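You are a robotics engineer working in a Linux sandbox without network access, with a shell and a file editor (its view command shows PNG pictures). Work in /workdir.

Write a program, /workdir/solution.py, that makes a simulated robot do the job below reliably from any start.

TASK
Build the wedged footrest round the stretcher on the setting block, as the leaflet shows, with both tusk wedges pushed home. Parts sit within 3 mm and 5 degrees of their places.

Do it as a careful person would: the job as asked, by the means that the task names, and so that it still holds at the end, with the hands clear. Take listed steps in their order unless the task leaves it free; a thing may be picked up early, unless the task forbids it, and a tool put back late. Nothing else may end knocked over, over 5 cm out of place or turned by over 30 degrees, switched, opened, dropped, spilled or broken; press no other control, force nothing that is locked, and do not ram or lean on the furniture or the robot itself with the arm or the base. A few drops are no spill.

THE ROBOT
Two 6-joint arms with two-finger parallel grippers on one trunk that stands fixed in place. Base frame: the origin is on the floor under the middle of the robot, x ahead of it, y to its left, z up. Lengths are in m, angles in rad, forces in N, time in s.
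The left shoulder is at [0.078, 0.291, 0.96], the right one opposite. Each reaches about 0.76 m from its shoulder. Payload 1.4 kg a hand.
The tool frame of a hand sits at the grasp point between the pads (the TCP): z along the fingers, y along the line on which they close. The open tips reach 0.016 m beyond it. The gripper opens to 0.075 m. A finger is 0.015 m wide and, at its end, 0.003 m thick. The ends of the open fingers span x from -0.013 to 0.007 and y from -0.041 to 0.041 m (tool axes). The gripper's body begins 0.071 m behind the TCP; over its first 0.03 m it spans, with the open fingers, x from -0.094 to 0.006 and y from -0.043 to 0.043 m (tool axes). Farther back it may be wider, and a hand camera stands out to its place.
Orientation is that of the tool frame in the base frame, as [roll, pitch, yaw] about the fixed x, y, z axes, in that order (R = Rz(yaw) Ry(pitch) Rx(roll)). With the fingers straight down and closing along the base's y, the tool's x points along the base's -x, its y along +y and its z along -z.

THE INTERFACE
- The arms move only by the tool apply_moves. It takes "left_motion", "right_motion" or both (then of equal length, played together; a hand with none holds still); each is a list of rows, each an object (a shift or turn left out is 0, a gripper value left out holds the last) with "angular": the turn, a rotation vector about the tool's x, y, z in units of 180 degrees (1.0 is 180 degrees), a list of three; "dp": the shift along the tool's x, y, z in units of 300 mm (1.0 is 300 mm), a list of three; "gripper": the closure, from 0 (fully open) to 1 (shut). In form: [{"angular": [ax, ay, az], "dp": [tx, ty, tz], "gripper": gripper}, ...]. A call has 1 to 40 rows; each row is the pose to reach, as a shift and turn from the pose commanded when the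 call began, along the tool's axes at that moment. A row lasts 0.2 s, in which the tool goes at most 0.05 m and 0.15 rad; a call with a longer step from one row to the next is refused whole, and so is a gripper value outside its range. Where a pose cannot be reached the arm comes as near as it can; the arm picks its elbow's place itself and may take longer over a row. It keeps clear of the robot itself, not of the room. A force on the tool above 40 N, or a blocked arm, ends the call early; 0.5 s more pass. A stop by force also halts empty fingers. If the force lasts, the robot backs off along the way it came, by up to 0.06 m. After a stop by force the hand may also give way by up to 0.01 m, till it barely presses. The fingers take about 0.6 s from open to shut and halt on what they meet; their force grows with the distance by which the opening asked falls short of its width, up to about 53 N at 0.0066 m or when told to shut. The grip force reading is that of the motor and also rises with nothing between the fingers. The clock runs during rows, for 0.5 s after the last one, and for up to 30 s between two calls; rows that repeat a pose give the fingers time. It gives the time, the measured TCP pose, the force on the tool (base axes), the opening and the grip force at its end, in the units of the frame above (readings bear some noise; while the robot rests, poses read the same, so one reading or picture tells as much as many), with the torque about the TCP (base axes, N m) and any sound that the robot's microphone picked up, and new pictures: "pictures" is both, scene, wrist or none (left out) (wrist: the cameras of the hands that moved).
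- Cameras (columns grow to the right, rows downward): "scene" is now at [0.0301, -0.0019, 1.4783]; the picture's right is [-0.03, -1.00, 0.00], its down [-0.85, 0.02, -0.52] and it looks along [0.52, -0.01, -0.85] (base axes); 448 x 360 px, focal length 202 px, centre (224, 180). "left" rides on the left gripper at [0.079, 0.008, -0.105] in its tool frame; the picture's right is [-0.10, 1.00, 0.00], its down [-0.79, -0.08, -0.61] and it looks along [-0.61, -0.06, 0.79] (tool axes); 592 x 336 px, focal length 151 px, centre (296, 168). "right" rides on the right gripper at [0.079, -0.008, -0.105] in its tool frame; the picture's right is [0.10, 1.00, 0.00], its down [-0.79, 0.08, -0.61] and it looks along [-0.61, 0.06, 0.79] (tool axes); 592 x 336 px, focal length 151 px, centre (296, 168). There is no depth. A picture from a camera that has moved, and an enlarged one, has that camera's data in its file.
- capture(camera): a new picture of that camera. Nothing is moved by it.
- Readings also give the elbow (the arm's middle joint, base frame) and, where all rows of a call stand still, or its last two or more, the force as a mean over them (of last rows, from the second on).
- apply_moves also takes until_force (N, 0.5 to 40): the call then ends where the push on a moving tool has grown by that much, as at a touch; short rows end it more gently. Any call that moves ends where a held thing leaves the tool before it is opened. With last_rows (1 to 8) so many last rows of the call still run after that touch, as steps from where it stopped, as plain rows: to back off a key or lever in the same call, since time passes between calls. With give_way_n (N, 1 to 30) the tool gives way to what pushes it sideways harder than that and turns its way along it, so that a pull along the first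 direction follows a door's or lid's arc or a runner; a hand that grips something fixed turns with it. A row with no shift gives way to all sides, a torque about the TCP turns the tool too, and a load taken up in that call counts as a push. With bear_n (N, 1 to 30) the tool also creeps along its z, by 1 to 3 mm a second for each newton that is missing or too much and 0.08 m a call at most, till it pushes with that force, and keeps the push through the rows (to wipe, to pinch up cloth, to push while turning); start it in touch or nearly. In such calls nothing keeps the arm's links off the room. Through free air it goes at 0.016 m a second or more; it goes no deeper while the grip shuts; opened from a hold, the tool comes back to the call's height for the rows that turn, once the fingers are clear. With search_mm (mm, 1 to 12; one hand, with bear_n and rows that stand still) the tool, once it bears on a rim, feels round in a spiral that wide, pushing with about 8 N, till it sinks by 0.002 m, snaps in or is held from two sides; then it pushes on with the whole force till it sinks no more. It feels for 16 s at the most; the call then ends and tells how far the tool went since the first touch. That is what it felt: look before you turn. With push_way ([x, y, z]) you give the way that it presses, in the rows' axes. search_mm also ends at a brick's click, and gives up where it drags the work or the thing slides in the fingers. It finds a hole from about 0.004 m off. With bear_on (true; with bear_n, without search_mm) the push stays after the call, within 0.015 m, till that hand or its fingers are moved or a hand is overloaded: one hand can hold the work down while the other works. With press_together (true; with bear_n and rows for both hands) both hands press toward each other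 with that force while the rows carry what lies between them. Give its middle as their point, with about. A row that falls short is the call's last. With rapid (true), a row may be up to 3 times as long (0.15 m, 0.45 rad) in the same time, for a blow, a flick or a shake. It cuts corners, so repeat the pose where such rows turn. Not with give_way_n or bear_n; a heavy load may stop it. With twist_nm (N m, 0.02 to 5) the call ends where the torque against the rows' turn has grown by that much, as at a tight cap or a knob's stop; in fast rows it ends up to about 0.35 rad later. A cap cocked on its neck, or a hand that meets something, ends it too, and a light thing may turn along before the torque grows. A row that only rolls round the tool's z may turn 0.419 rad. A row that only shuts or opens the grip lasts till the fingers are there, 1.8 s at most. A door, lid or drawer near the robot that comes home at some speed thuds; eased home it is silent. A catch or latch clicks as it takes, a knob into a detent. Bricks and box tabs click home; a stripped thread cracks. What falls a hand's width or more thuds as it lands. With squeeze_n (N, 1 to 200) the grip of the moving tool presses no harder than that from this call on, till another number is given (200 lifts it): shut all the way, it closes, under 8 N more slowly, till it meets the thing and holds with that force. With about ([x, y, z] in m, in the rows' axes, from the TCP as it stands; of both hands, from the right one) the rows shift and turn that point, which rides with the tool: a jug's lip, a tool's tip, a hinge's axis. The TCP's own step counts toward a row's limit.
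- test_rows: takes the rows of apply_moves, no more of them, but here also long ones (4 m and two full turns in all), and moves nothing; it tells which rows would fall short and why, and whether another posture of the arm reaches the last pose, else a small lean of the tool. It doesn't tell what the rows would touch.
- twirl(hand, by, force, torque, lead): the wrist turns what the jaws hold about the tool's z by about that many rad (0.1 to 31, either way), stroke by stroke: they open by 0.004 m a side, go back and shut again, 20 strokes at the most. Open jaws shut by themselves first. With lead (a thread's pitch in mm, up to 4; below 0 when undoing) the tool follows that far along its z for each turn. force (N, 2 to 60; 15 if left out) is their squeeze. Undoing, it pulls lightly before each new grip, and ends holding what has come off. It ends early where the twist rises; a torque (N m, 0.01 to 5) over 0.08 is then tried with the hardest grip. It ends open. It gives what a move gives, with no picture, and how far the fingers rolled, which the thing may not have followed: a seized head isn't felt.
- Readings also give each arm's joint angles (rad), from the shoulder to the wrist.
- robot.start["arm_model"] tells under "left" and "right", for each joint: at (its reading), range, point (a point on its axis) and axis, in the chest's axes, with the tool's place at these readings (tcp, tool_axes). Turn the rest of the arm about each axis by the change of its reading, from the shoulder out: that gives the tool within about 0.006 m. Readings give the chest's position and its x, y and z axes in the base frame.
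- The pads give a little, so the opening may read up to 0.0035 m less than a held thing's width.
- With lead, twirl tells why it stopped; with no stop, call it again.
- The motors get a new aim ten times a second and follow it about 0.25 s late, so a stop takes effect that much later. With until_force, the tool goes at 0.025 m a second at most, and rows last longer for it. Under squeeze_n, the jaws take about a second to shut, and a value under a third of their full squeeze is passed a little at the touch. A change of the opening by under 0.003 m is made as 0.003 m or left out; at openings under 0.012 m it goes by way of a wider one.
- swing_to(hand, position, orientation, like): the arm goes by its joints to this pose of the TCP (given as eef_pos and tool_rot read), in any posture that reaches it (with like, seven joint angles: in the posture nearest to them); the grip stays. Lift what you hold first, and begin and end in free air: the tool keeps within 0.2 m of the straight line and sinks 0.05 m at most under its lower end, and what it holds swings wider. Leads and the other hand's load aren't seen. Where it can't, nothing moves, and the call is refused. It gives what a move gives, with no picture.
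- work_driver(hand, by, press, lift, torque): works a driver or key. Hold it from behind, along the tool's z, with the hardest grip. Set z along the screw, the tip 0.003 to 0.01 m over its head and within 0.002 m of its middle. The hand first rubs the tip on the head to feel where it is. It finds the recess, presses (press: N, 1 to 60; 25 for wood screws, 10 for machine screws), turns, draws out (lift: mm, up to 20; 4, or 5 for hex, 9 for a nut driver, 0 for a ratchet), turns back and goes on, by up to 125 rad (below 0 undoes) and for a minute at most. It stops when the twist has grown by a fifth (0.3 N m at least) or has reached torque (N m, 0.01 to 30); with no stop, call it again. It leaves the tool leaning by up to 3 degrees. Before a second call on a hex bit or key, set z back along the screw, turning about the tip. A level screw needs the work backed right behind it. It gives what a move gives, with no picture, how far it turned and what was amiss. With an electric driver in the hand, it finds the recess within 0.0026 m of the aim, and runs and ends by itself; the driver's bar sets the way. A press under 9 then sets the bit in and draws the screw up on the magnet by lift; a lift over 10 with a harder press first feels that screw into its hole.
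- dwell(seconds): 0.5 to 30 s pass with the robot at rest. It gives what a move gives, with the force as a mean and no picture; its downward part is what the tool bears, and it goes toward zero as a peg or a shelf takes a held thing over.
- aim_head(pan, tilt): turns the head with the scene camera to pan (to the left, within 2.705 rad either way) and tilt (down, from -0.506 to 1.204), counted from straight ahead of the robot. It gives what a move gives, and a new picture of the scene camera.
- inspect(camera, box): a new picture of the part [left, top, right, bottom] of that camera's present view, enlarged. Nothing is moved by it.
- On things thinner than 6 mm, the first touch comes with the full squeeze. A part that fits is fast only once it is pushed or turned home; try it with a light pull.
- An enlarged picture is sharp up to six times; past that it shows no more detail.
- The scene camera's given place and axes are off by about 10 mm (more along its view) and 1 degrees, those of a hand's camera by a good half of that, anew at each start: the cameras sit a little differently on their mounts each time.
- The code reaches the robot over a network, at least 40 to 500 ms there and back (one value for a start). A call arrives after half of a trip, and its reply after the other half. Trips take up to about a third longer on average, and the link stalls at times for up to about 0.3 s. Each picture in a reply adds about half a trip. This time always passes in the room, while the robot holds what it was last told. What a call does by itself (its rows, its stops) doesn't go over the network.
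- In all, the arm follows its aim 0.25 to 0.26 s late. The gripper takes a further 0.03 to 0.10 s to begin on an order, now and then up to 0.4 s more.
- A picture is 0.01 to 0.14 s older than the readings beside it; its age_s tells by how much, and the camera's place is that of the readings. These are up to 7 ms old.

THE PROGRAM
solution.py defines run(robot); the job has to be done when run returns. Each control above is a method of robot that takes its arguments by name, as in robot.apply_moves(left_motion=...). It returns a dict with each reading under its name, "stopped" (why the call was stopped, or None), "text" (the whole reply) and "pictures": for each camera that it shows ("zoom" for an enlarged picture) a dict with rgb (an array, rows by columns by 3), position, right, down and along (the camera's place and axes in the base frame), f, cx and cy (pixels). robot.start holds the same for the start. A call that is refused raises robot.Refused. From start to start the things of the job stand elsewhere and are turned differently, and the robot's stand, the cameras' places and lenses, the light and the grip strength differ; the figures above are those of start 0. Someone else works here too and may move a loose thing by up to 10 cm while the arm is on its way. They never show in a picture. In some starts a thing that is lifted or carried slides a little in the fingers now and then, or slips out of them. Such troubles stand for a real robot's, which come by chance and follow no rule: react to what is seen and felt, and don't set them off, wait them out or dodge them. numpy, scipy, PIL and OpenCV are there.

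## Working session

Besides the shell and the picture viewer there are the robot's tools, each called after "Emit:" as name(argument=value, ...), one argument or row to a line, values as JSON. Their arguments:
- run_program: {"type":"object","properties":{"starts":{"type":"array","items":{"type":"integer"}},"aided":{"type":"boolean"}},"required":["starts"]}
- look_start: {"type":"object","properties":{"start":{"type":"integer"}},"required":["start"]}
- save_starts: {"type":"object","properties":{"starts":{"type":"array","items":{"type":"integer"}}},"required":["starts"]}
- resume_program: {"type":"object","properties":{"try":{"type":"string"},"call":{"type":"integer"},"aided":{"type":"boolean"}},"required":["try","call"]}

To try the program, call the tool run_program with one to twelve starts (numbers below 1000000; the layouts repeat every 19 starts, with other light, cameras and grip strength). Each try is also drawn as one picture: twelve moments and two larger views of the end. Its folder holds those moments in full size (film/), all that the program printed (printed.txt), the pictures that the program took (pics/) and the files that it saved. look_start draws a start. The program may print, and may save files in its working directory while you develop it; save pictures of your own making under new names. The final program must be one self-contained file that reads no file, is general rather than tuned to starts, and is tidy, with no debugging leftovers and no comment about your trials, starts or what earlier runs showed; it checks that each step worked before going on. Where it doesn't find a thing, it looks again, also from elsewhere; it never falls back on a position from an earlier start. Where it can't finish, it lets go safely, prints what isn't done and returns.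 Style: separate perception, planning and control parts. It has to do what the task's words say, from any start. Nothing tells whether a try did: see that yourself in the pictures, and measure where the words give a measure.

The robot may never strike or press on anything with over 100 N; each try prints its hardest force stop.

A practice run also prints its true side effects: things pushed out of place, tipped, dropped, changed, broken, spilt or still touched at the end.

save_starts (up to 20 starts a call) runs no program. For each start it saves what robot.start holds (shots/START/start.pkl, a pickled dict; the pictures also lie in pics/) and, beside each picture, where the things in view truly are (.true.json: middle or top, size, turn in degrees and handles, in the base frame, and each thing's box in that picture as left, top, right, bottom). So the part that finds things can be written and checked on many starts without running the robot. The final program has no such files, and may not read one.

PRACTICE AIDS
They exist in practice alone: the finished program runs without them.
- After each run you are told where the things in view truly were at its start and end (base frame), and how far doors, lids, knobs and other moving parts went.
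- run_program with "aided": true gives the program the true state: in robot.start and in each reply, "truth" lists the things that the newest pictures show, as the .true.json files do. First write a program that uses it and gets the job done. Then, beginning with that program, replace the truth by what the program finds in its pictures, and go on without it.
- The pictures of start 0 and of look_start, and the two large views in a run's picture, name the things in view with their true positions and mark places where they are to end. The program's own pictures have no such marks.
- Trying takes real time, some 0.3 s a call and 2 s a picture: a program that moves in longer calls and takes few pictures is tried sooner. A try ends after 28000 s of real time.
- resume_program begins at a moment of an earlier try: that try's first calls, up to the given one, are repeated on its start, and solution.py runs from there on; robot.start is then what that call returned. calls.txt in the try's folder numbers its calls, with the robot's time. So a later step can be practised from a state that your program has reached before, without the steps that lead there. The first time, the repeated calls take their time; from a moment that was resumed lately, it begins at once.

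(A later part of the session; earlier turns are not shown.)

```bash
cd /workdir; cat src/d_fit.py src/e_survey.py
```

```text
# ======================================================================================
# Perception: fitting shapes to the edges in pictures
# ======================================================================================

class Frame:
    """A pose that may ride on another frame and may carry a shape."""

    def __init__(self, local, shape=None, parent=None, name=""):
        self.local, self.shape, self.parent, self.name = np.array(local, float), shape, parent, name

    @property
    def world(self):
        return self.local if self.parent is None else self.parent.world @ self.local

    def attach(self, parent):
        """Ride on another frame from now on, staying where it is."""
        world = self.world
        self.parent, self.local = parent, world if parent is None else inverse(parent.world) @ world

    @contextlib.contextmanager
    def imagined(self, local, parent):
        kept, self.local, self.parent = (self.local, self.parent), local, parent
        yield
        self.local, self.parent = kept

    def rides_on(self, other):
        return self is other or (self.parent is not None and self.parent.rides_on(other))


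class Part(Frame):
    """It is doubted if it may not be where it is thought to be, and tumbled if it rests in no orderly way."""

    def __init__(self, kind, local, parent=None):
        super().__init__(local, kind.shape, parent, kind.name)
        self.kind, self.doubted, self.tumbled = kind, False, False

    def become(self, kind):
        """Take on the axes of another way to lie, staying where it is."""
        self.local = self.local @ inverse(self.kind.axes) @ kind.axes
        self.kind, self.shape = kind, kind.shape

    def is_near(self, place, tolerance):
        corners = self.shape.box_corners()
        offsets = apply(place @ self.kind.symmetries, corners) - apply(self.world, corners)
        return np.linalg.norm(offsets, axis=2).max(axis=1).min() < tolerance


def spread(shift, turn, axes=np.eye(3), about=(0, 0, 0)):
    """A frame's uncertainty, as columns of steps: mm along and degrees about the given axes."""
    shifts, turns = axes * np.broadcast_to(shift, 3) * MM, axes * np.broadcast_to(turn, 3) * DEG
    columns = np.block([[shifts, np.cross(about, turns.T).T], [np.zeros((3, 3)), turns]])
    return columns[:, np.abs(columns).sum(axis=0) > 0]


def any_way(part, shift):
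    """The spread of a part that may be off in every way, by so many mm at its ends. A peg's spin doesn't show."""
    half = (part.shape.high - part.shape.low) / 2
    turns = np.minimum(shift * MM / np.sqrt(half @ half - half ** 2) / DEG, 2 * shift)
    return spread(shift, turns * (1 - np.abs(part.kind.axes[2, :3]) * (part.kind.proper is PEG)), part.local[:3, :3])


def hidden_by(thing, eye, points, margin=-0.4 * MM):
    """Which of the points the thing's solids hide from the eye."""
    back = inverse(thing.world)
    eye, points = apply(back, eye), apply(back, points)
    hidden = np.zeros(len(points), bool)
    low, high = np.minimum(points.min(axis=0), eye), np.maximum(points.max(axis=0), eye)
    if np.any((low > thing.shape.high + 2 * MM) | (high < thing.shape.low - 2 * MM)):
        return hidden
    for planes in thing.shape.solids:
        at_eye = planes[:, :3] @ eye + planes[:, 3] - margin
        slope = points @ planes[:, :3].T + planes[:, 3] - margin - at_eye
        crossing = -at_eye / np.where(np.abs(slope) < 1e-12, 1e-12, slope)
        enters = np.where(slope < 0, crossing, 0).max(axis=1)
        leaves = np.where(slope >= 0, crossing, 1).min(axis=1)
        hidden |= np.maximum(enters, 0) < np.minimum(leaves, 1)
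    return hidden


def gaps(points, things, far=40 * MM):
    """About how far each point is from the nearest of the things, up to far."""
    flat = points.reshape(-1, 3)
    result = np.full(len(flat), far)
    low, high = flat.min(axis=0) - far, flat.max(axis=0) + far
    for thing in things:
        world = thing.world
        corners = apply(world, thing.shape.box_corners())
        if np.any((corners.min(axis=0) > high) | (corners.max(axis=0) < low)):
            continue
        local = apply(inverse(world), flat)
        near = np.flatnonzero(np.all((local > thing.shape.low - far) & (local < thing.shape.high + far), axis=1))
        for planes in thing.shape.solids if len(near) else ():
            result[near] = np.minimum(result[near], (local[near] @ planes[:, :3].T + planes[:, 3]).max(axis=1))
    return result.reshape(points.shape[:-1])


def free_fall(points, things, way=-Z):
    """The shift along the way after which the points first meet the table or one of the things."""
    shifts = np.outer(np.arange(0, 0.4, 1.5 * MM), way)
    points = points + shifts[:, None]
    return shifts[np.argmax(np.minimum(gaps(points, things, 2 * MM), points[..., 2] - TABLE).min(axis=1) < 0)]


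def camera_pose(picture):
    return pose(picture["position"], squared(np.array([picture["right"], picture["down"], picture["along"]]).T))


class View:
    """A picture with the frame of the camera that took it."""

    BINS, FINEST = 8, 0.25 * MM

    def __init__(self, picture, camera, screens=()):
        self.rgb = np.ascontiguousarray(picture["rgb"][..., :3], np.uint8)
        self.focal, self.centre = picture["f"], np.array([picture["cx"], picture["cy"]]) - 0.5
        self.camera, self.screens = camera, list(screens)
        self.size = np.array(self.rgb.shape[1::-1])
        self.tone = cv2.GaussianBlur(np.log(self.rgb.astype(np.float32) + 25), (0, 0), 0.7)
        self.edge_maps = {}

    def project(self, points):
        seen = apply(inverse(self.camera.world), points)
        depth = seen[..., 2]
        return self.centre + self.focal * seen[..., :2] / np.maximum(depth, 1e-3)[..., None], depth

    def coarseness(self, depth):
        """How many pixels count as one: close by, they are finer than the shapes are known."""
        return np.maximum(1, self.focal * self.FINEST / np.maximum(depth, 0.01))

    def contains(self, pixels, depth, border=3):
        return (depth > 0.02) & np.all((pixels > border) & (pixels < self.size - 1 - border), axis=-1)

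    def sample(self, image, pixels):
        pixels = np.asarray(pixels, np.float32)
        return cv2.remap(image, pixels[..., 0], pixels[..., 1], cv2.INTER_LINEAR, borderMode=cv2.BORDER_REPLICATE)

    def edge_map(self, reach):
        """For each direction, how near each pixel lies to a sharp edge that runs that way."""
        if reach not in self.edge_maps:
            along_u, along_v = (cv2.Sobel(self.tone, -1, *order, scale=1 / 8) for order in ((1, 0), (0, 1)))
            uu, vv, uv = (along_u ** 2).sum(2), (along_v ** 2).sum(2), (along_u * along_v).sum(2)
            strength = np.sqrt(uu + vv)
            strength = strength ** 2 / (strength ** 2 + 0.06 ** 2)
            norm = np.hypot(uu - vv, 2 * uv) + 1e-9
            maps = []
            for angle in np.arange(self.BINS) * 2 * np.pi / self.BINS:
                match = (np.cos(angle) * (uu - vv) + np.sin(angle) * 2 * uv) / norm
                sharp = (strength * np.maximum(match, 0) ** 4).astype(np.float32)
                wide = cv2.dilate(sharp, np.ones((2 * (reach // 2) + 1,) * 2, np.uint8))
                maps.append(cv2.GaussianBlur(wide, (0, 0), max(0.6, reach / 2)))
            self.edge_maps[reach] = np.uint8(255 * np.array(maps))
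        return self.edge_maps[reach]

    def edges_of(self, thing, others, pitch):
        """The thing's edge points that show here, about pitch pixels apart, as rows of Shape.samples."""
        world, eye = thing.world, self.camera.world[:3, 3]
        samples = thing.shape.samples
        sight = unit(apply(inverse(world), eye) - samples[:, :3])
        facing = np.c_[(sight * samples[:, 6:9]).sum(1), (sight * samples[:, 9:12]).sum(1)]
        shown = np.where(samples[:, 12] == OUTLINE_ONLY, facing.prod(axis=1) < 0, facing.max(axis=1) > 0.06)
        shown &= (samples[:, 12] != RIM) | (facing[:, 0] > 0.15)
        samples = samples[shown]
        points = apply(world, samples[:, :3])
        pixels, depth = self.project(points)
        ahead, _ = self.project(points + samples[:, 3:6] @ world[:3, :3].T * Shape.SPACING)
        length = np.linalg.norm(ahead - pixels, axis=1) * self.contains(pixels, depth)
        length *= np.where(samples[:, 12] == RIM, 2, 1) / self.coarseness(depth)
        count = np.floor(np.cumsum(length) / pitch)
        chosen = np.diff(count, prepend=0) > 0
        samples, points = samples[chosen], points[chosen]
        for other in [*others, *self.screens]:
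            if len(points) and other.shape is not None:
                margin = 1.0 * MM if other in self.screens and other is not thing else -0.4 * MM
                clear = ~hidden_by(other, eye, points, margin)
                samples, points = samples[clear], points[clear]
        return samples


class Edges:
    """Some edge points of one thing in one view, and the picture's edges found near them."""

    def __init__(self, view, thing, samples):
        self.view, self.thing, self.samples = view, thing, samples
        self.locate()

    def locate(self):
        world = self.thing.world
        self.points = apply(world, self.samples[:, :3])
        self.pixels, self.depth = self.view.project(self.points)
        camera = self.view.camera.world[:3, :3]
        ratio = (self.pixels - self.view.centre) / self.view.focal
        scale = self.view.focal / np.maximum(self.depth, 0.01)
        self.gain = (camera.T[None, :2] - ratio[:, :, None] * camera[:, 2]) * scale[:, None, None]
        along = unit(np.einsum("nij,nj->ni", self.gain, self.samples[:, 3:6] @ world[:3, :3].T))
        self.across = np.c_[-along[:, 1], along[:, 0]]

    def jacobian(self, unknowns):
        """How the pixels move with each unknown."""
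        blocks = []
        for frame, columns in unknowns.items():
            sign = int(self.thing.rides_on(frame)) - int(self.view.camera.rides_on(frame))
            if not sign:
                blocks.append(np.zeros((len(self.points), 2, columns.shape[1])))
                continue
            axes = np.eye(3) if frame.parent is None else frame.parent.world[:3, :3]
            lever = np.cross((self.points - frame.world[:3, 3])[:, None], self.gain)
            blocks.append(sign * (self.gain @ axes @ columns[:3] + lever @ axes @ columns[3:]))
        return np.concatenate(blocks, axis=2)

    def scores(self, unknowns, steps, reach, thinning):
        """How near the points come to edges of their own direction, after each of the steps."""
        gain = self.jacobian(unknowns)[::thinning].astype(np.float32)
        pixels = self.pixels[::thinning, :, None] + gain @ steps.T.astype(np.float32) + 0.5
        u, v = (np.clip(pixels[:, axis], 0, self.view.size[axis] - 1).astype(int) for axis in (0, 1))
        angle = np.arctan2(self.across[::thinning, 1], self.across[::thinning, 0])
        bins = np.round(angle / np.pi * View.BINS).astype(int) % View.BINS
        return self.view.edge_map(reach)[bins[:, None], v, u] / np.float32(255)

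    def search(self, reach, count=3):
        """Find the strongest steps in tone across each edge point, within reach pixels."""
        offsets, coarse = np.arange(-reach - 2, reach + 3), self.view.coarseness(self.depth)[:, None]
        line = self.pixels[:, None] + offsets[:, None] * (coarse * self.across)[:, None]
        along = (coarse * np.c_[self.across[:, 1], -self.across[:, 0]])[:, None]
        tone = sum(self.view.sample(self.view.tone, line + side * along) for side in (-1.5, 0, 1.5)) / 3
        slope = (tone[:, 2:] - tone[:, :-2]) / 2
        strength = np.linalg.norm(slope, axis=2)
        inward = np.einsum("nij,nj->ni", self.gain, self.samples[:, 9:12] @ self.thing.world[:3, :3].T)
        darker = slope.sum(axis=2) * np.sign((inward * self.across).sum(axis=1))[:, None] < 0
        strength *= np.where((self.samples[:, 12:] == RIM) & ~darker, 0.3, 1)
        before, middle, after = strength[:, :-2], strength[:, 1:-1], strength[:, 2:]
        peaks = np.where((middle >= before) & (middle > after), middle, 0)
        best = np.argsort(-peaks, axis=1)[:, :count]
        pick = lambda table: np.take_along_axis(table, best, axis=1)
        fine = 0.5 * (pick(after) - pick(before)) / np.maximum(2 * pick(middle) - pick(before) - pick(after), 1e-6)
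        self.normal = self.across / coarse
        self.found = best - reach + np.clip(fine, -0.5, 0.5) + (self.pixels * self.normal).sum(axis=1)[:, None]
        self.trust = pick(peaks) ** 2 / (pick(peaks) ** 2 + 0.04 ** 2)

    def misses(self, width):
        """For each point: how far off the matching edge lies, and the weight of that match."""
        offsets = self.found - (self.pixels * self.normal).sum(axis=1)[:, None]
        weights = self.trust * np.exp(-0.5 * (offsets / width) ** 2)
        total = weights.sum(axis=1)
        return (weights * offsets).sum(axis=1) / (total + 1e-9), total / (total + 0.25)


class Fit:
    """Moves the unknown frames, each within its spread, until the things' edges lie on the pictures' edges."""

    PIXEL_NOISE = 1.5
    REACHES = (32, 24, 16, 12, 9, 6, 4, 3, 2)

    def __init__(self, views, things, unknowns, others=(), pitch=6):
        self.views, self.things, self.unknowns, self.pitch = views, list(things), unknowns, pitch
        self.others = self.things + [other for other in others if other not in self.things]
        self.starts = {frame: frame.local.copy() for frame in unknowns}
        self.state = np.zeros(sum(columns.shape[1] for columns in unknowns.values()))
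        self.covariance = np.eye(len(self.state))
        self.edges = []

    def part_of(self, frame):
        first = 0
        for other, columns in self.unknowns.items():
            if other is frame:
                return slice(first, first + columns.shape[1])
            first += columns.shape[1]

    def set(self, state):
        self.state = state
        for frame, columns in self.unknowns.items():
            frame.local = stepped(self.starts[frame], columns @ state[self.part_of(frame)])

    def undo(self):
        self.set(np.zeros_like(self.state))

    def gather(self, pitch, things):
        pairs = ((view, thing, view.edges_of(thing, self.others, pitch)) for view in self.views for thing in things)
        self.edges = [Edges(*pair) for pair in pairs if len(pair[2])]
        return bool(self.edges)

    def explore(self, frames, count=1500):
        """A wide search for these frames: draw many poses, keep those that meet most edges, and narrow down."""
        random, indices = np.random.default_rng(0), np.arange(len(self.state))
        active = np.concatenate([indices[self.part_of(frame)] for frame in frames])
        unknowns = {frame: self.unknowns[frame] for frame in frames}
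        things = [thing for thing in self.things if any(thing.rides_on(frame) != view.camera.rides_on(frame)
                                                        for frame in frames for view in self.views)]
< truncated lines 290-299 >
...each, thinning) for edges in self.edges])
            score = scores.mean(axis=0) - 0.004 * ((self.state[active] + steps) ** 2).sum(axis=1)
            best = steps[np.argsort(-score)[:count // 50]]
            scatter = np.linalg.cholesky(1.5 * np.atleast_2d(np.cov(best.T)) + 0.02 * scatter @ scatter.T)
            self.set(self.state + np.eye(len(indices))[:, active] @ best[:3].mean(axis=0))
            if not self.gather(self.pitch * 1.5, things):
                break
        return self

    def refine(self, reaches=(8, 4, 3)):
        for reach in reaches:
            if not self.gather(self.pitch, self.things):
                break
            for edges in self.edges:
                edges.search(reach)
            for width in np.geomspace(reach / 2, max(0.9, reach / 5), 4):
                normal, pull = np.eye(len(self.state)), -self.state
                for edges in self.edges:
                    gain = np.einsum("ni,nik->nk", edges.normal, edges.jacobian(self.unknowns))
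                    offsets, weights = edges.misses(width)
                    weighted = gain.T * weights / max(self.PIXEL_NOISE, width) ** 2
                    normal, pull = normal + weighted @ gain, pull + weighted @ offsets
                self.covariance = np.linalg.inv(normal)
                self.set(self.state + self.covariance @ pull)
                for edges in self.edges:
                    edges.locate()
        return self

    def support(self, thing=None):
        """The share of edge points that lie on a picture's edge, and how many points there are.

        The few edges across a long thing count for more than the many along it.
        """
        chosen = [edges for edges in self.edges if thing in (None, edges.thing)]
        if not chosen:
            return 0.0, 0
        met = np.concatenate([edges.misses(1.2)[1] for edges in chosen]) > 0.45
        ways = np.concatenate([np.abs(edges.samples[:, 3:6]).argmax(axis=1) for edges in chosen])
        return float(np.average(met, weights=np.bincount(ways)[ways] ** -0.6)), len(met)

    def merit(self, thing=None):
        """About how many more edge points lie on a picture's edge than don't."""
        share, points = self.support(thing)
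        return (2 * share - 1) * points


# ======================================================================================
# Perception: a map of the table
# ======================================================================================

NOWHERE = pose(-100 * Z)
BENCH_HALF_WIDTH = 0.58


class TableMap:
    """The table as from straight above, put together from a whole view and enlarged tiles of it."""

    CELL = 3 * MM
    XS, YS = np.arange(0.09, 0.9, CELL), np.arange(-0.8, 0.75, CELL)

    def __init__(self, whole, tiles):
        self.whole, self.tiles = whole, tiles
        self.layers, self.gains, self.bare = {}, [1.0], None
        for tile in tiles:
            (first, _), (second, inside) = (self.project(view, TABLE) for view in (whole, tile))
            self.gains.append(np.median(first[inside] / second[inside], axis=0) if inside.any() else 1.0)
        self.table_colour, self.plain = self.find_table()
        self.top = cv2.fillConvexPoly(np.zeros_like(self.plain), cv2.convexHull(cv2.findNonZero(self.plain)), 1) > 0

    def points(self, height):
        return np.stack(np.broadcast_arrays(self.XS[:, None], self.YS, height), axis=-1)

    def cells(self, points):
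        """Column and row in the map."""
        return (np.asarray(points)[..., 1::-1] - (self.YS[0], self.XS[0])) / self.CELL

    def project(self, view, height):
        pixels, depth = view.project(self.points(height))
        return view.sample(view.rgb, pixels).astype(np.float32) + 5, view.contains(pixels, depth, 0)

    def colours(self, height):
        if height not in self.layers:
            self.layers[height] = np.zeros((len(self.XS), len(self.YS), 3), np.float32)
            for view, gain in zip([self.whole, *self.tiles], self.gains):
                colours, inside = self.project(view, height)
                self.layers[height][inside] = (colours * gain)[inside]
            for screen in self.whole.screens:
                hidden = hidden_by(screen, self.whole.camera.world[:3, 3], self.points(height).reshape(-1, 3), 2 * MM)
                self.layers[height][hidden.reshape(inside.shape)] = 0
        return self.layers[height]

    def find_table(self):
        """The table's colour, which changes smoothly with the light, and the cells in which it shows."""
        tone = np.log(cv2.GaussianBlur(self.colours(TABLE), (0, 0), 1) + 1)
        x, y, _ = np.moveaxis(self.points(TABLE), -1, 0)
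        terms = np.stack([x ** 0, x, y], axis=-1)
        middle = (np.abs(x - 0.5) < 0.17) & (np.abs(y) < 0.45) & (tone.min(axis=2) > 1)
        plain = middle & (tone.sum(axis=2) < np.percentile(tone.sum(axis=2)[middle], 60))
        for _ in range(3):
            smooth = terms @ np.linalg.lstsq(terms[plain][::7], tone[plain][::7], rcond=None)[0]
            off = tone - smooth
            alike = (np.abs(off.mean(axis=2) + 0.05) < 0.25) & (np.abs(off[..., 0] - off[..., 2]) < 0.12)
            alike = cv2.morphologyEx(alike.astype(np.uint8), cv2.MORPH_OPEN, np.ones((5, 5)))
            labels = cv2.connectedComponents(alike, connectivity=4)[1]
            plain = np.isin(labels, labels[middle & (labels > 0)])
        return np.exp(smooth), plain.astype(np.uint8)

    def wood(self, height, walnut=False):
        """From 0 to 1: how much each cell looks like wood.

        Pine is paler than the table or, in shade, yellower. Walnut is redder, and no paler.
        """
        off = np.log((self.colours(height) + 1) / self.table_colour)
        if walnut:
            return np.clip(np.minimum((off @ (1, -1.5, 0.5) - 0.05) / 0.07, (0.3 - off.mean(axis=2)) / 0.2), 0, 1)
        return np.clip(np.maximum((off.mean(axis=2) - 0.17) / 0.15, (off @ (0.5, 0.5, -1) - 0.07) / 0.1), 0, 1)

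    def covered(self, things, height):
        """The cells in which these things show."""
        mask, eye = np.zeros((len(self.XS), len(self.YS)), np.uint8), self.whole.camera.world[:3, 3]
        for thing in things:
            sights = apply(thing.world, thing.shape.skin) - eye
            points = eye + sights * ((height - eye[2]) / np.minimum(sights[:, 2:], -0.05))
            cv2.fillConvexPoly(mask, cv2.convexHull(np.round(self.cells(points)).astype(np.int32)), 1)
        return mask > 0

    def mark_bare(self, parts):
        """For each cell, how far it is from where the table isn't seen to be bare. The parts don't count."""
        free = self.plain | cv2.dilate(self.covered(parts, TABLE).astype(np.uint8), np.ones((11, 11)))
        free = cv2.morphologyEx(free, cv2.MORPH_CLOSE, np.ones((5, 5))) * self.top
        self.bare = cv2.distanceTransform(np.pad(free[1:-1, 1:-1], 1), cv2.DIST_L2, 3) * self.CELL

    def evidence(self, heights, known, walnut):
        """For each cell, whether unknown wood fills it between the heights: 1 if so, 0 if not, a half if that doesn't show."""
        return np.min([np.where(self.covered(known, height) | ~self.colours(height).any(axis=2), 0.5 - 0.4 * walnut,
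                                self.wood(height, walnut)) for height in heights], axis=0)

    def find_leaflets(self):
        """The leaflets, as wedges that rise backward from the near edges of the large white patches."""
        ratio = self.colours(TABLE) / self.table_colour
        white = ((ratio[..., 2] > 1.45) & (ratio[..., 2] > 1.17 * ratio[..., 0])).astype(np.uint8)
        white = cv2.morphologyEx(white, cv2.MORPH_OPEN, np.ones((2, 2)))
        white = cv2.morphologyEx(white * (self.XS[:, None] > 0.4), cv2.MORPH_CLOSE, np.ones((7, 7)))
        found = []
        for outline in cv2.findContours(white, cv2.RETR_EXTERNAL, cv2.CHAIN_APPROX_SIMPLE)[0]:
            if cv2.contourArea(outline) * self.CELL ** 2 > 0.015:
                hull = cv2.approxPolyDP(cv2.convexHull(outline), 3, True)[:, 0, ::-1] * self.CELL + (self.XS[0], self.YS[0])
                edges = [(start, end) for start, end in zip(hull, np.roll(hull, 1, axis=0)) if abs(unit(end - start)[1]) > 0.7]
                start, end = max(edges, key=lambda edge: abs(edge[1][1] - edge[0][1]) - (edge[0][0] + edge[1][0]))
                half = np.linalg.norm(end - start) / 2 / MM + 20
                profile = ((0, 0), (95, 275), (200, 275), (200, 0))
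                shape = Shape(grain=100).add_solid([(x, y, z) for x, z in profile for y in (-half, half)])
                yaw = wrapped(np.arctan2(*(end - start)[::-1]) - np.pi / 2, np.pi)
                found.append(Frame(upright((*(start + end) / 2, TABLE), yaw), shape, name="leaflet"))
        return found


def likely_places(maps, kind, rest, known, count, strict):
    """The likeliest poses for a part that lies as in the rest pose: wood inside its outline and none round it.

    In a strict search only what shows of the top counts, which brings out half hidden parts.
    """
    table, corners = maps[0], apply(rest, kind.shape.box_corners())
    half, (low, high) = corners[:, :2].max(axis=0), (corners[:, 2].min(), corners[:, 2].max())
    walnut = kind.proper in IN_HOLDER
    masks = [thing for thing in known if not walnut or thing.name in (PEG.name, WEDGE.name, "leaflet")]
    layers = [each.evidence([high] if strict else [low + 0.3 * (high - low), high], masks, walnut) for each in maps]
    wood = np.where((np.min(layers, axis=0) < 0.5) & (not walnut), np.min(layers, axis=0), np.max(layers, axis=0))
    taken = gaps(table.points((low + high) / 2), masks, 5 * MM) < -2 * MM
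    wood = np.where(table.top, wood, 0.3).astype(np.float32)
    around, within = np.maximum(wood - 0.5 * strict, 0), np.where(taken, -1, wood - 0.5 * strict)
    span = np.arange(-int(np.hypot(*half) / table.CELL) - 5, int(np.hypot(*half) / table.CELL) + 6) * table.CELL
    best, best_yaw = np.full(wood.shape, -1.0), np.zeros(wood.shape)
    for yaw in np.linspace(0, np.pi, int(np.pi * half.max() / (4 * MM)) + 1, endpoint=False):
        local = np.stack(np.broadcast_arrays(span[:, None], span), axis=-1) @ rotation(yaw * Z)[:2, :2]
        beyond = np.abs(local) - half
        inside, band = beyond.max(axis=2) < 0, np.abs(beyond.max(axis=2) - 7 * MM) < 4 * MM
        ends = band & (beyond[..., np.argmin(half)] < 3 * MM)
        score = (cv2.filter2D(within, -1, np.float32(inside / inside.sum()))
                 - cv2.filter2D(around, -1, np.float32(0.75 * band / band.sum() + 0.25 * ends / ends.sum())))
        best, best_yaw = np.maximum(best, score), np.where(score > best, yaw, best_yaw)
    for stretcher in (thing for thing in known if thing.name == STRETCHER.name):
        best[:, np.abs(table.YS - stretcher.world[1, 3]) > BENCH_HALF_WIDTH] = -1
    found = []
    while len(found) < count and best.max() > (0.03 if strict else 0.08 if walnut else 0.2):
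        row, column = np.unravel_index(np.argmax(best), best.shape)
        found.append(upright((table.XS[row], table.YS[column], 0), best_yaw[row, column]) @ rest)
        reach = (max(int(0.25 * half.max() / table.CELL), 5), 5)
        cv2.ellipse(best, (int(column), int(row)), reach[::1 if half[0] > half[1] else -1],
                    90 - best_yaw[row, column] / DEG, 0, 360, -1, -1)
    return found


def find_parts(maps, missing, everything):
    """Look on the maps for the missing parts, the clearest first: each find helps to tell the rest apart.

    What rides on a part is looked for along with it. Those that are not found are left NOWHERE.
    """
    missing, table = list(missing), maps[-1]
    rounds = ((6, False, 1, 0.9), (10, True, 1.5, 0.88), (16, False, 2, 0.85), (20, True, 2, 0.82), (36, False, 2, 0.8))
    for count, strict, width, least in rounds:
        known = [thing for thing in everything if not any(thing.rides_on(part) for part in missing)]
        trials = []
        for part in {part.kind: part for part in missing}.values():
            group = [thing for thing in everything if thing.rides_on(part)]
            shifts, turns = (5 * width ** 1.5, 5 * width, 3), (0.5, 0.5, width * 0.35 / np.ptp(part.shape.skin))
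            for place in likely_places(maps, part.kind, pose(part.kind.lies_at * Z), known, count, strict):
                for half_turns in range(1 + (len(group) > 1)):
                    part.local = turned_about(place, place[:3, 3], half_turns * np.pi * Z)
                    fit = Fit(table.tiles, group, {part: spread(shifts, turns, place[:3, :3])}, known)
                    share, points = fit.explore([part], 600).refine((5, 3)).support()
                    trials.append((share * min(1, points / 60), part.kind, part.local))
        for share, kind, place in sorted(trials, key=lambda trial: -trial[0]):
            part = next((part for part in missing if part.kind is kind), None)
            filling = apply(place, np.vstack([kind.shape.skin, kind.shape.skin / 2]))
            if part and share > least and gaps(filling, known).min() > -4 * MM:
                sight = place[:3, 3] - table.whole.camera.world[:3, 3]
                part.local = upright(place[:3, 3] + sight * (kind.lies_at - place[2, 3]) / sight[2], yaw_of(place))
                missing.remove(part)
                known += [thing for thing in everything if thing.rides_on(part)]
    for part in missing:
        part.local = NOWHERE


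def guesses_for(maps, proper, known):
    """Kinds and poses in which a part may have come to rest any way up, on the table or on other things."""
    eye, guesses = maps[-1].whole.camera.world[:3, 3], []
    for kind, lift in itertools.product([proper, *proper.fallen], (0, 18 * MM)):
        for place in likely_places(maps, kind, pose((kind.lies_at + lift) * Z), known, 2, False):
            sight = unit(place[:3, 3] - eye)
            before = shifted(place, -0.17 * sight)
            landed = shifted(before, free_fall(apply(before, kind.shape.skin[::3]), known, sight))
            for spot, half_turns in itertools.product((place, landed), (0, 1)):
                guess = Part(kind, turned_about(spot, spot[:3, 3], half_turns * np.pi * Z))
                if not any(other is kind and guess.is_near(earlier, 7 * MM) for other, earlier in guesses):
                    guesses.append((kind, guess.local))
    return guesses


def contest(views, part, guesses, things):
    """Fit the part to the views from each guess and leave it at the best. Returns that fit's merit and share."""
    group, trials = [thing for thing in things if thing.rides_on(part)], [(0, 0, part.kind, NOWHERE)]
    for kind, place in guesses:
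        part.become(kind)
        part.local = place
        fit = Fit(views, group, {part: any_way(part, 6)}, things, 3).explore([part], 800).refine((6, 4, 3))
        trials.append((fit.merit(), fit.support()[0], kind, part.local))
    merit, share, kind, place = max(trials, key=lambda trial: trial[0])
    part.become(kind)
    part.local = place
    return merit, share
```

```bash
cd /workdir; cat src/k_kin.py src/l_arm.py
```

```text
# ======================================================================================
# Control: the arms' kinematics
# ======================================================================================

def axis_turns(axis, angles):
    """Turns about the x, y or z axis (0, 1, 2), as 4 by 4 poses, for an array of angles."""
    angles = np.asarray(angles, float)
    first, second = (axis + 1) % 3, (axis + 2) % 3
    result = np.tile(np.eye(4), angles.shape + (1, 1))
    result[..., first, first] = result[..., second, second] = np.cos(angles)
    result[..., second, first], result[..., first, second] = np.sin(angles), -np.sin(angles)
    return result


class Chain:
    """One arm: it swings about the vertical, bends three times in that plane, then leans and rolls the hand."""

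    AXES = (2, 1, 1, 1, 0, 2)
    READINGS = [0, 1, 3, 4, 5, 6]

    def __init__(self, start, side):
        model = start["arm_model"][side]
        points, axes = (np.array(model[key])[self.READINGS] for key in ("point", "axis"))
        tool = pose(model["tcp"], squared(np.array(model["tool_axes"]).T))
        wrist = points[5] + axes[5] * ((points[4] - points[5]) @ axes[5])
        foot = np.r_[points[0, :2], points[1, 2]]
        chest = pose(start["chest position"], squared(np.array(start["chest axes"]).T))
        self.base = chest @ pose(foot)
        lengths = np.linalg.norm(np.diff([foot, *points[1:4], wrist], axis=0), axis=1)
        self.links = [pose(lengths[0] * X), *(pose(length * Z) for length in lengths[1:]), np.eye(4),
                      pose(-apply(inverse(tool), wrist))]
        self.lengths = lengths
        self.ranges = np.tile([-np.inf, np.inf], (6, 1))
        self.start_tool = chest @ tool
        angles, _ = self.solve(self.start_tool)
        own_axes = self.joint_axes(angles)[1] @ chest[:3, :3]
        self.signs = np.sign((own_axes * axes).sum(axis=1))
        self.zeros = angles - self.signs * np.array(model["at"])[self.READINGS]
        self.ranges = np.sort(self.zeros[:, None] + self.signs[:, None] * np.array(model["range"])[self.READINGS])

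    def frames(self, angles):
        """The frames at the six joints and of the tool, for one set of angles or an array of them."""
        angles, frame, result = np.asarray(angles, float), self.base, []
        for joint, (axis, link) in enumerate(zip(self.AXES, self.links)):
            result.append(frame @ axis_turns(axis, angles[..., joint]))
            frame = result[-1] @ link
        return np.stack(result + [frame], axis=-3)

    def tool(self, angles):
        return self.frames(angles)[..., 6, :, :]

    def joint_axes(self, angles):
        frames = self.frames(angles)
        axes = np.stack([frames[..., joint, :3, axis] for joint, axis in enumerate(self.AXES)], axis=-2)
        return frames[..., :6, :3, 3], axes, frames[..., 6, :, :]

    def jacobian(self, angles):
        points, axes, tool = self.joint_axes(angles)
        return np.vstack([np.cross(axes, tool[:3, 3] - points).T, axes.T])

    def room(self, angles):
        """How far (rad) the angles are from the nearest limit or from a straight elbow."""
        limits = np.minimum(angles - self.ranges[:, 0], self.ranges[:, 1] - angles).min(axis=-1)
        return np.minimum(limits, angles[..., 2] / 2)

    def solve(self, tools):
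        """The angles for these tool poses, and their room; below 0 is out of reach."""
        hand = inverse(self.base) @ tools @ inverse(self.links[5])
        wrist, along = hand[..., :3, 3], hand[..., :3, 2]
        offset, upper, fore, last = self.lengths
        swing = np.arctan2(wrist[..., 1], wrist[..., 0])
        outward = along[..., 0] * np.cos(swing) + along[..., 1] * np.sin(swing)
        sideways = along[..., 1] * np.cos(swing) - along[..., 0] * np.sin(swing)
        pitch = np.arctan2(outward, along[..., 2]) % (2 * np.pi)
        out = np.hypot(wrist[..., 0], wrist[..., 1]) - offset - last * np.sin(pitch)
        up = wrist[..., 2] - last * np.cos(pitch)
        cosine = (out ** 2 + up ** 2 - upper ** 2 - fore ** 2) / (2 * upper * fore)
        elbow = np.arccos(np.clip(cosine, -1, 0.997))
        shoulder = np.arctan2(out, up) - np.arctan2(fore * np.sin(elbow), upper + fore * np.cos(elbow))
        lean = -np.arcsin(np.clip(sideways, -1, 1))
        rest = np.swapaxes(axis_turns(2, swing) @ axis_turns(1, pitch) @ axis_turns(0, lean), -1, -2) @ hand
        roll = np.arctan2(rest[..., 1, 0], rest[..., 0, 0])
        angles = np.stack([swing, shoulder, elbow, pitch - shoulder - elbow, lean, roll], axis=-1)
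        return angles, np.where(cosine > 1, 1 - cosine, self.room(angles))

    def from_reading(self, reading):
        return self.zeros + self.signs * np.array(reading)[self.READINGS]


# ======================================================================================
# Control: the soft arms
# ======================================================================================

FULL_OPENING = 75 * MM
POINTING_DOWN = np.diag([-1.0, 1.0, -1.0])
FREE, LEVEL, HELD = np.ones(6), np.array([1, 1, 0, 1, 1, 1]), np.zeros(6)


def hand_turn(yaw, tilt):
    """Fingers down and closing across the yaw; a positive tilt lowers the camera's side of the hand."""
    return rotation(yaw * Z) @ rotation(-tilt * Y) @ POINTING_DOWN


class Trouble(Exception):
    """A step did not go as planned."""


class Arm:
    """An arm's readings, its command, and where its hand truly is.

    The readings are off in a way that the pictures reveal bit by bit. The state that describes it holds
    six joint offsets, a shift and a lean of the arm's foot, and a shift and a turn of the tool.
    """

    STATE_MEAN = np.r_[np.zeros(6), 7 * MM, 0, -2 * MM, np.zeros(8)]
    STATE_SPREAD = np.r_[np.array([1.0, 1.2, 1.2, 2.0, 1.6, 3.5]) * DEG, np.array([12, 11, 4]) * MM,
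                         np.array([0.3, 0.5]) * DEG, np.array([1.5, 1.0, 2.0]) * MM, np.full(3, 0.4 * DEG)]
    SAG = np.array([0, 1.1, 0.5, 3.3, 7.5, 0]) * DEG
    STIFFNESS = np.array([80, 80, 80, 14, 12, 12])
    SHAKE = np.array([9, 16, -13, 14, 12, 10]) * 1e-3
    HAND_MIDDLE = np.array([-0.035, 0, -0.09, 1])

    def __init__(self, start, side):
        self.side, self.sign = side, 1 if side == "left" else -1
        self.chain = Chain(start, side)
        self.state, self.covariance = self.STATE_MEAN.copy(), np.diag(self.STATE_SPREAD ** 2)
        self.given_mount = inverse(self.chain.start_tool) @ camera_pose(start["pictures"][side])
        self.hand = Frame(np.eye(4), PALM)
        self.camera = Frame(self.given_mount, CAMERA, self.hand)
        self.fingers = {sign: Frame(np.eye(4), shape, self.hand) for sign, shape in FINGERS.items()}
        self.links = [Frame(np.eye(4), shape) for shape in (UPPER_ARM, FOREARM, WRIST)]
        self.rest, self.rest_place, self.lag = np.zeros(6), np.zeros(3), np.zeros(6)
        self.held, self.origin = None, None
        self.read(start)
        self.command, self.anchored = self.reading, False

    def read(self, reply):
        turn = Rotation.from_euler("xyz", reply[self.side + "_tool_rot"]).as_matrix()
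        self.opening = reply[self.side + "_grip_width"]
        self.force = np.array(reply[self.side + "_wrist_force"])
        self.sense(pose(reply[self.side + "_eef_pos"], turn))

    def sense(self, reading):
        self.reading, self.angles = reading, self.chain.solve(reading)[0]
        frames = self.frames(self.angles)
        if np.linalg.norm(frames[6, :3, 3] - self.rest_place) > 0.08:
            self.rest = np.zeros(6)
        self.hand.local = stepped(frames[6], self.rest)
        for link, frame in zip(self.links, frames[1:]):
            link.local = frame
        for sign, finger in self.fingers.items():
            finger.local = pose(sign * self.opening / 2 * Y)

    @contextlib.contextmanager
    def imagined(self, angles):
        kept = self.reading, self.rest
        self.sense(self.chain.tool(angles))
        yield
        self.rest = kept[1]
        self.sense(kept[0])

    def grip_parts(self):
        return [self.hand, *self.fingers.values()]

    def all_parts(self):
        return [*self.grip_parts(), self.camera, *self.links]

    def sag(self, angles):
        points, axes, tool = self.chain.joint_axes(angles)
        return -self.SAG * np.cross(axes, (tool @ self.HAND_MIDDLE)[..., None, :3] - points)[..., 2]

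    def errors(self, state):
        """What the state does to the arm's foot and to its tool."""
        foot = turned_about(np.eye(4), self.chain.base[:3, 3], np.r_[state[9:11], 0])
        return shifted(foot, state[6:9]), stepped(np.eye(4), state[11:])

    def frames(self, angles, state=None):
        """Where the joints and the tool truly are when the angles are read so."""
        state = self.state if state is None else state
        foot, tool = self.errors(state)
        frames = foot @ self.chain.frames(angles + state[:6] + self.sag(angles))
        frames[..., 6, :, :] = frames[..., 6, :, :] @ tool
        return frames

    def angles_for(self, tools):
        """The angles to be read when the tool truly is at these poses, and their room."""
        foot, tool = self.errors(self.state)
        true_angles, room = self.chain.solve(inverse(foot) @ tools @ inverse(tool))
        angles = true_angles - self.state[:6]
        for _ in range(2):
            angles = true_angles - self.state[:6] - self.sag(angles)
        return angles, np.minimum(self.chain.room(angles), np.where(room < 0, room, 1))

    def expect(self, slack):
        """Put the hand where the state says; returns its spread and how that ties in with the state."""
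        self.hand.local, self.rest = self.frames(self.angles)[6], np.zeros(6)
        gain = np.array([difference(self.frames(self.angles, self.state + 1e-4 * way)[6], self.hand.local)
                         for way in np.eye(len(self.state))]).T / 1e-4
        play = slack * spread(0.7, 0.16, about=-0.08 * self.hand.local[:3, 2])
        columns = np.linalg.cholesky(gain @ self.covariance @ gain.T + play @ play.T)
        return columns, np.linalg.solve(columns, gain @ self.covariance).T

    def learn(self, fit, ties):
        """Take over what a fit found out about the hand's place."""
        part, seen = fit.part_of(self.hand), self.hand.local
        if ties is not None:
            self.state = self.state + ties @ fit.state[part]
            self.covariance = self.covariance - ties @ (np.eye(6) - fit.covariance[part, part]) @ ties.T
            self.covariance += np.diag((0.015 * self.STATE_SPREAD) ** 2)
        self.rest, self.rest_place = difference(seen, self.frames(self.angles)[6]), seen[:3, 3]

    def aim(self, tool, force=np.zeros(3)):
        """The command that brings the tool truly to this pose, while what it holds pushes with the force."""
        angles = self.angles_for(stepped(tool, -self.rest))[0]
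        lever = tool[:3, :3] @ (self.held.local[:3, 3] if self.held else 16 * MM * Z)
        force = force + (self.held.kind.weight * Z if self.held else 0)
        angles = angles + self.chain.jacobian(angles).T @ np.r_[force, np.cross(lever, force)] / self.STIFFNESS
        return self.within_reach(stepped(self.chain.tool(angles), self.lag))

    def within_reach(self, command):
        low, high = self.chain.ranges.T
        return self.chain.tool(np.clip(self.chain.solve(command)[0], low + 0.02, high - 0.02))

    def miss(self, tool):
        """How far sideways the fingertips, or the lower corners of what they hold, are from their aim."""
        points = apply(self.held.local, self.held.shape.box_corners()[::2]) if self.held else np.array([16 * MM * Z])
        return np.linalg.norm((apply(tool, points) - apply(self.hand.world, points))[:, :2], axis=1).max()


class Rig:
    """The link to the robot. Poses handed to it are true ones unless they are called commands."""

    ROWS, FADE = 40, 5

    def __init__(self, robot):
        self.robot = robot
        self.arms, self.trunk = [Arm(robot.start, side) for side in ("left", "right")], Frame(np.eye(4), TRUNK)

    def other(self, arm):
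        return self.arms[arm is self.arms[0]]

    def call(self, name, **arguments):
        try:
            reply = getattr(self.robot, name)(**arguments)
        except self.robot.Refused as refusal:
            raise Trouble(f"{name} was refused: {refusal}") from refusal
        if "left_eef_pos" in reply:
            for arm in self.arms:
                arm.read(reply)
        return reply

    def anchor(self, arm):
        """Make the command known exactly, by giving it once as a whole pose."""
        arm.command = arm.within_reach(arm.command)
        like = np.zeros(7)
        like[Chain.READINGS] = (arm.chain.solve(arm.command)[0] - arm.chain.zeros) * arm.chain.signs
        self.call("swing_to", hand=arm.side, position=arm.command[:3, 3].tolist(), like=like.tolist(),
                  orientation=Rotation.from_matrix(arm.command[:3, :3]).as_euler("xyz").tolist())
        arm.anchored = True

    def play(self, commands, opening=None, **options):
        """Run the arms through their lists of commands, one to a row."""
        count = max(map(len, commands.values()))
        for first in range(0, count, self.ROWS):
            motions = {}
            for arm, way in commands.items():
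                way = (list(way) + [way[-1]] * count)[first:min(first + self.ROWS, count)]
                steps = inverse(arm.command) @ np.array(way)
                motions[arm.side + "_motion"] = [
                    {"dp": (step[:3, 3] / 0.3).tolist(), "angular": (rotation_vector(step[:3, :3]) / np.pi).tolist(),
                     **({} if opening is None else {"gripper": float(np.clip(1 - opening / FULL_OPENING, 0, 1))})}
                    for step in steps]
            reply = self.call("apply_moves", **motions, **options)
            short = "out of reach" in reply["text"]
            for arm, way in commands.items():
                arm.command = way[min(first + self.ROWS, len(way)) - 1]
                if reply["stopped"] or short:
                    arm.command, arm.anchored = arm.reading, False
            if reply["stopped"] or short:
                raise Trouble(reply["stopped"] or "the arm fell short of its aim")

    def set_opening(self, arms, opening):
        self.play({arm: [arm.command] * 2 for arm in arms}, opening)

    def glide(self, commands, stride, shake=0.0):
        """Straight to the commands, by stride (m) a row at most.

        A shake of the joints, which dies away at the end, keeps their friction from bending the way.
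        """
        steps = [difference(command, arm.command) for arm, command in commands.items()]
        count = int(max(max(np.linalg.norm(step[:3]) / stride, np.linalg.norm(step[3:]) / min(0.1, 6 * stride))
                        for step in steps)) + 1
        sizes = np.r_[np.ones(count), np.linspace(1, 0.3, self.FADE), 0] if shake else np.zeros(count + 1)
        offsets = np.outer(shake * sizes * (-1) ** np.arange(len(sizes)), Arm.SHAKE)
        ways = {arm: between(arm.command, command, count) + [command] * (len(sizes) - count)
                for arm, command in commands.items()}
        self.play({arm: arm.chain.tool(arm.chain.solve(np.array(way))[0] + offsets) for arm, way in ways.items()})

    def move(self, tools, stride=8 * MM, free=FREE, forces=None, shake=0.0):
        """Straight to the tool poses. Along the free axes, what an arm falls short is made up for next time."""
        self.glide({arm: arm.aim(tool, *([forces[arm]] if forces else [])) for arm, tool in tools.items()}, stride, shake)
        limit = np.r_[np.full(3, 15 * MM), np.full(3, 3 * DEG)]
        for arm, tool in tools.items():
            arm.lag = np.clip(arm.lag + 0.6 * free * difference(tool, arm.hand.world), -limit, limit)

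    def travel(self, routes, opening=None):
        """Through lists of joint angles, starting and ending gently."""
        commands = {}
        for arm, route in routes.items():
            if not arm.anchored:
                with contextlib.suppress(Trouble):
                    self.anchor(arm)
            corners = [arm.chain.solve(arm.command)[0], *route]
            fine = np.vstack([np.linspace(start, end, 30) for start, end in zip(corners, corners[1:])])
            tools = arm.chain.tool(fine)
            steps = np.array([difference(end, start) for start, end in zip(tools, tools[1:])])
            pace = np.maximum(np.linalg.norm(steps[:, :3], axis=1) / 0.044, np.linalg.norm(steps[:, 3:], axis=1) / 0.135)
            rows = np.r_[0, np.cumsum(pace + 1e-6)] * (1.0 if arm.held is None else 1.4)
            count = int(rows[-1]) + 3
            speeds = np.minimum(np.minimum(np.arange(count), np.arange(count)[::-1]) + 1, 3)
            marks = np.cumsum(speeds) / speeds.sum() * rows[-1]
            commands[arm] = list(arm.chain.tool(np.array([np.interp(marks, rows, joint) for joint in fine.T]).T))
            arm.lag = np.zeros(6)
        self.play(commands, opening)
```

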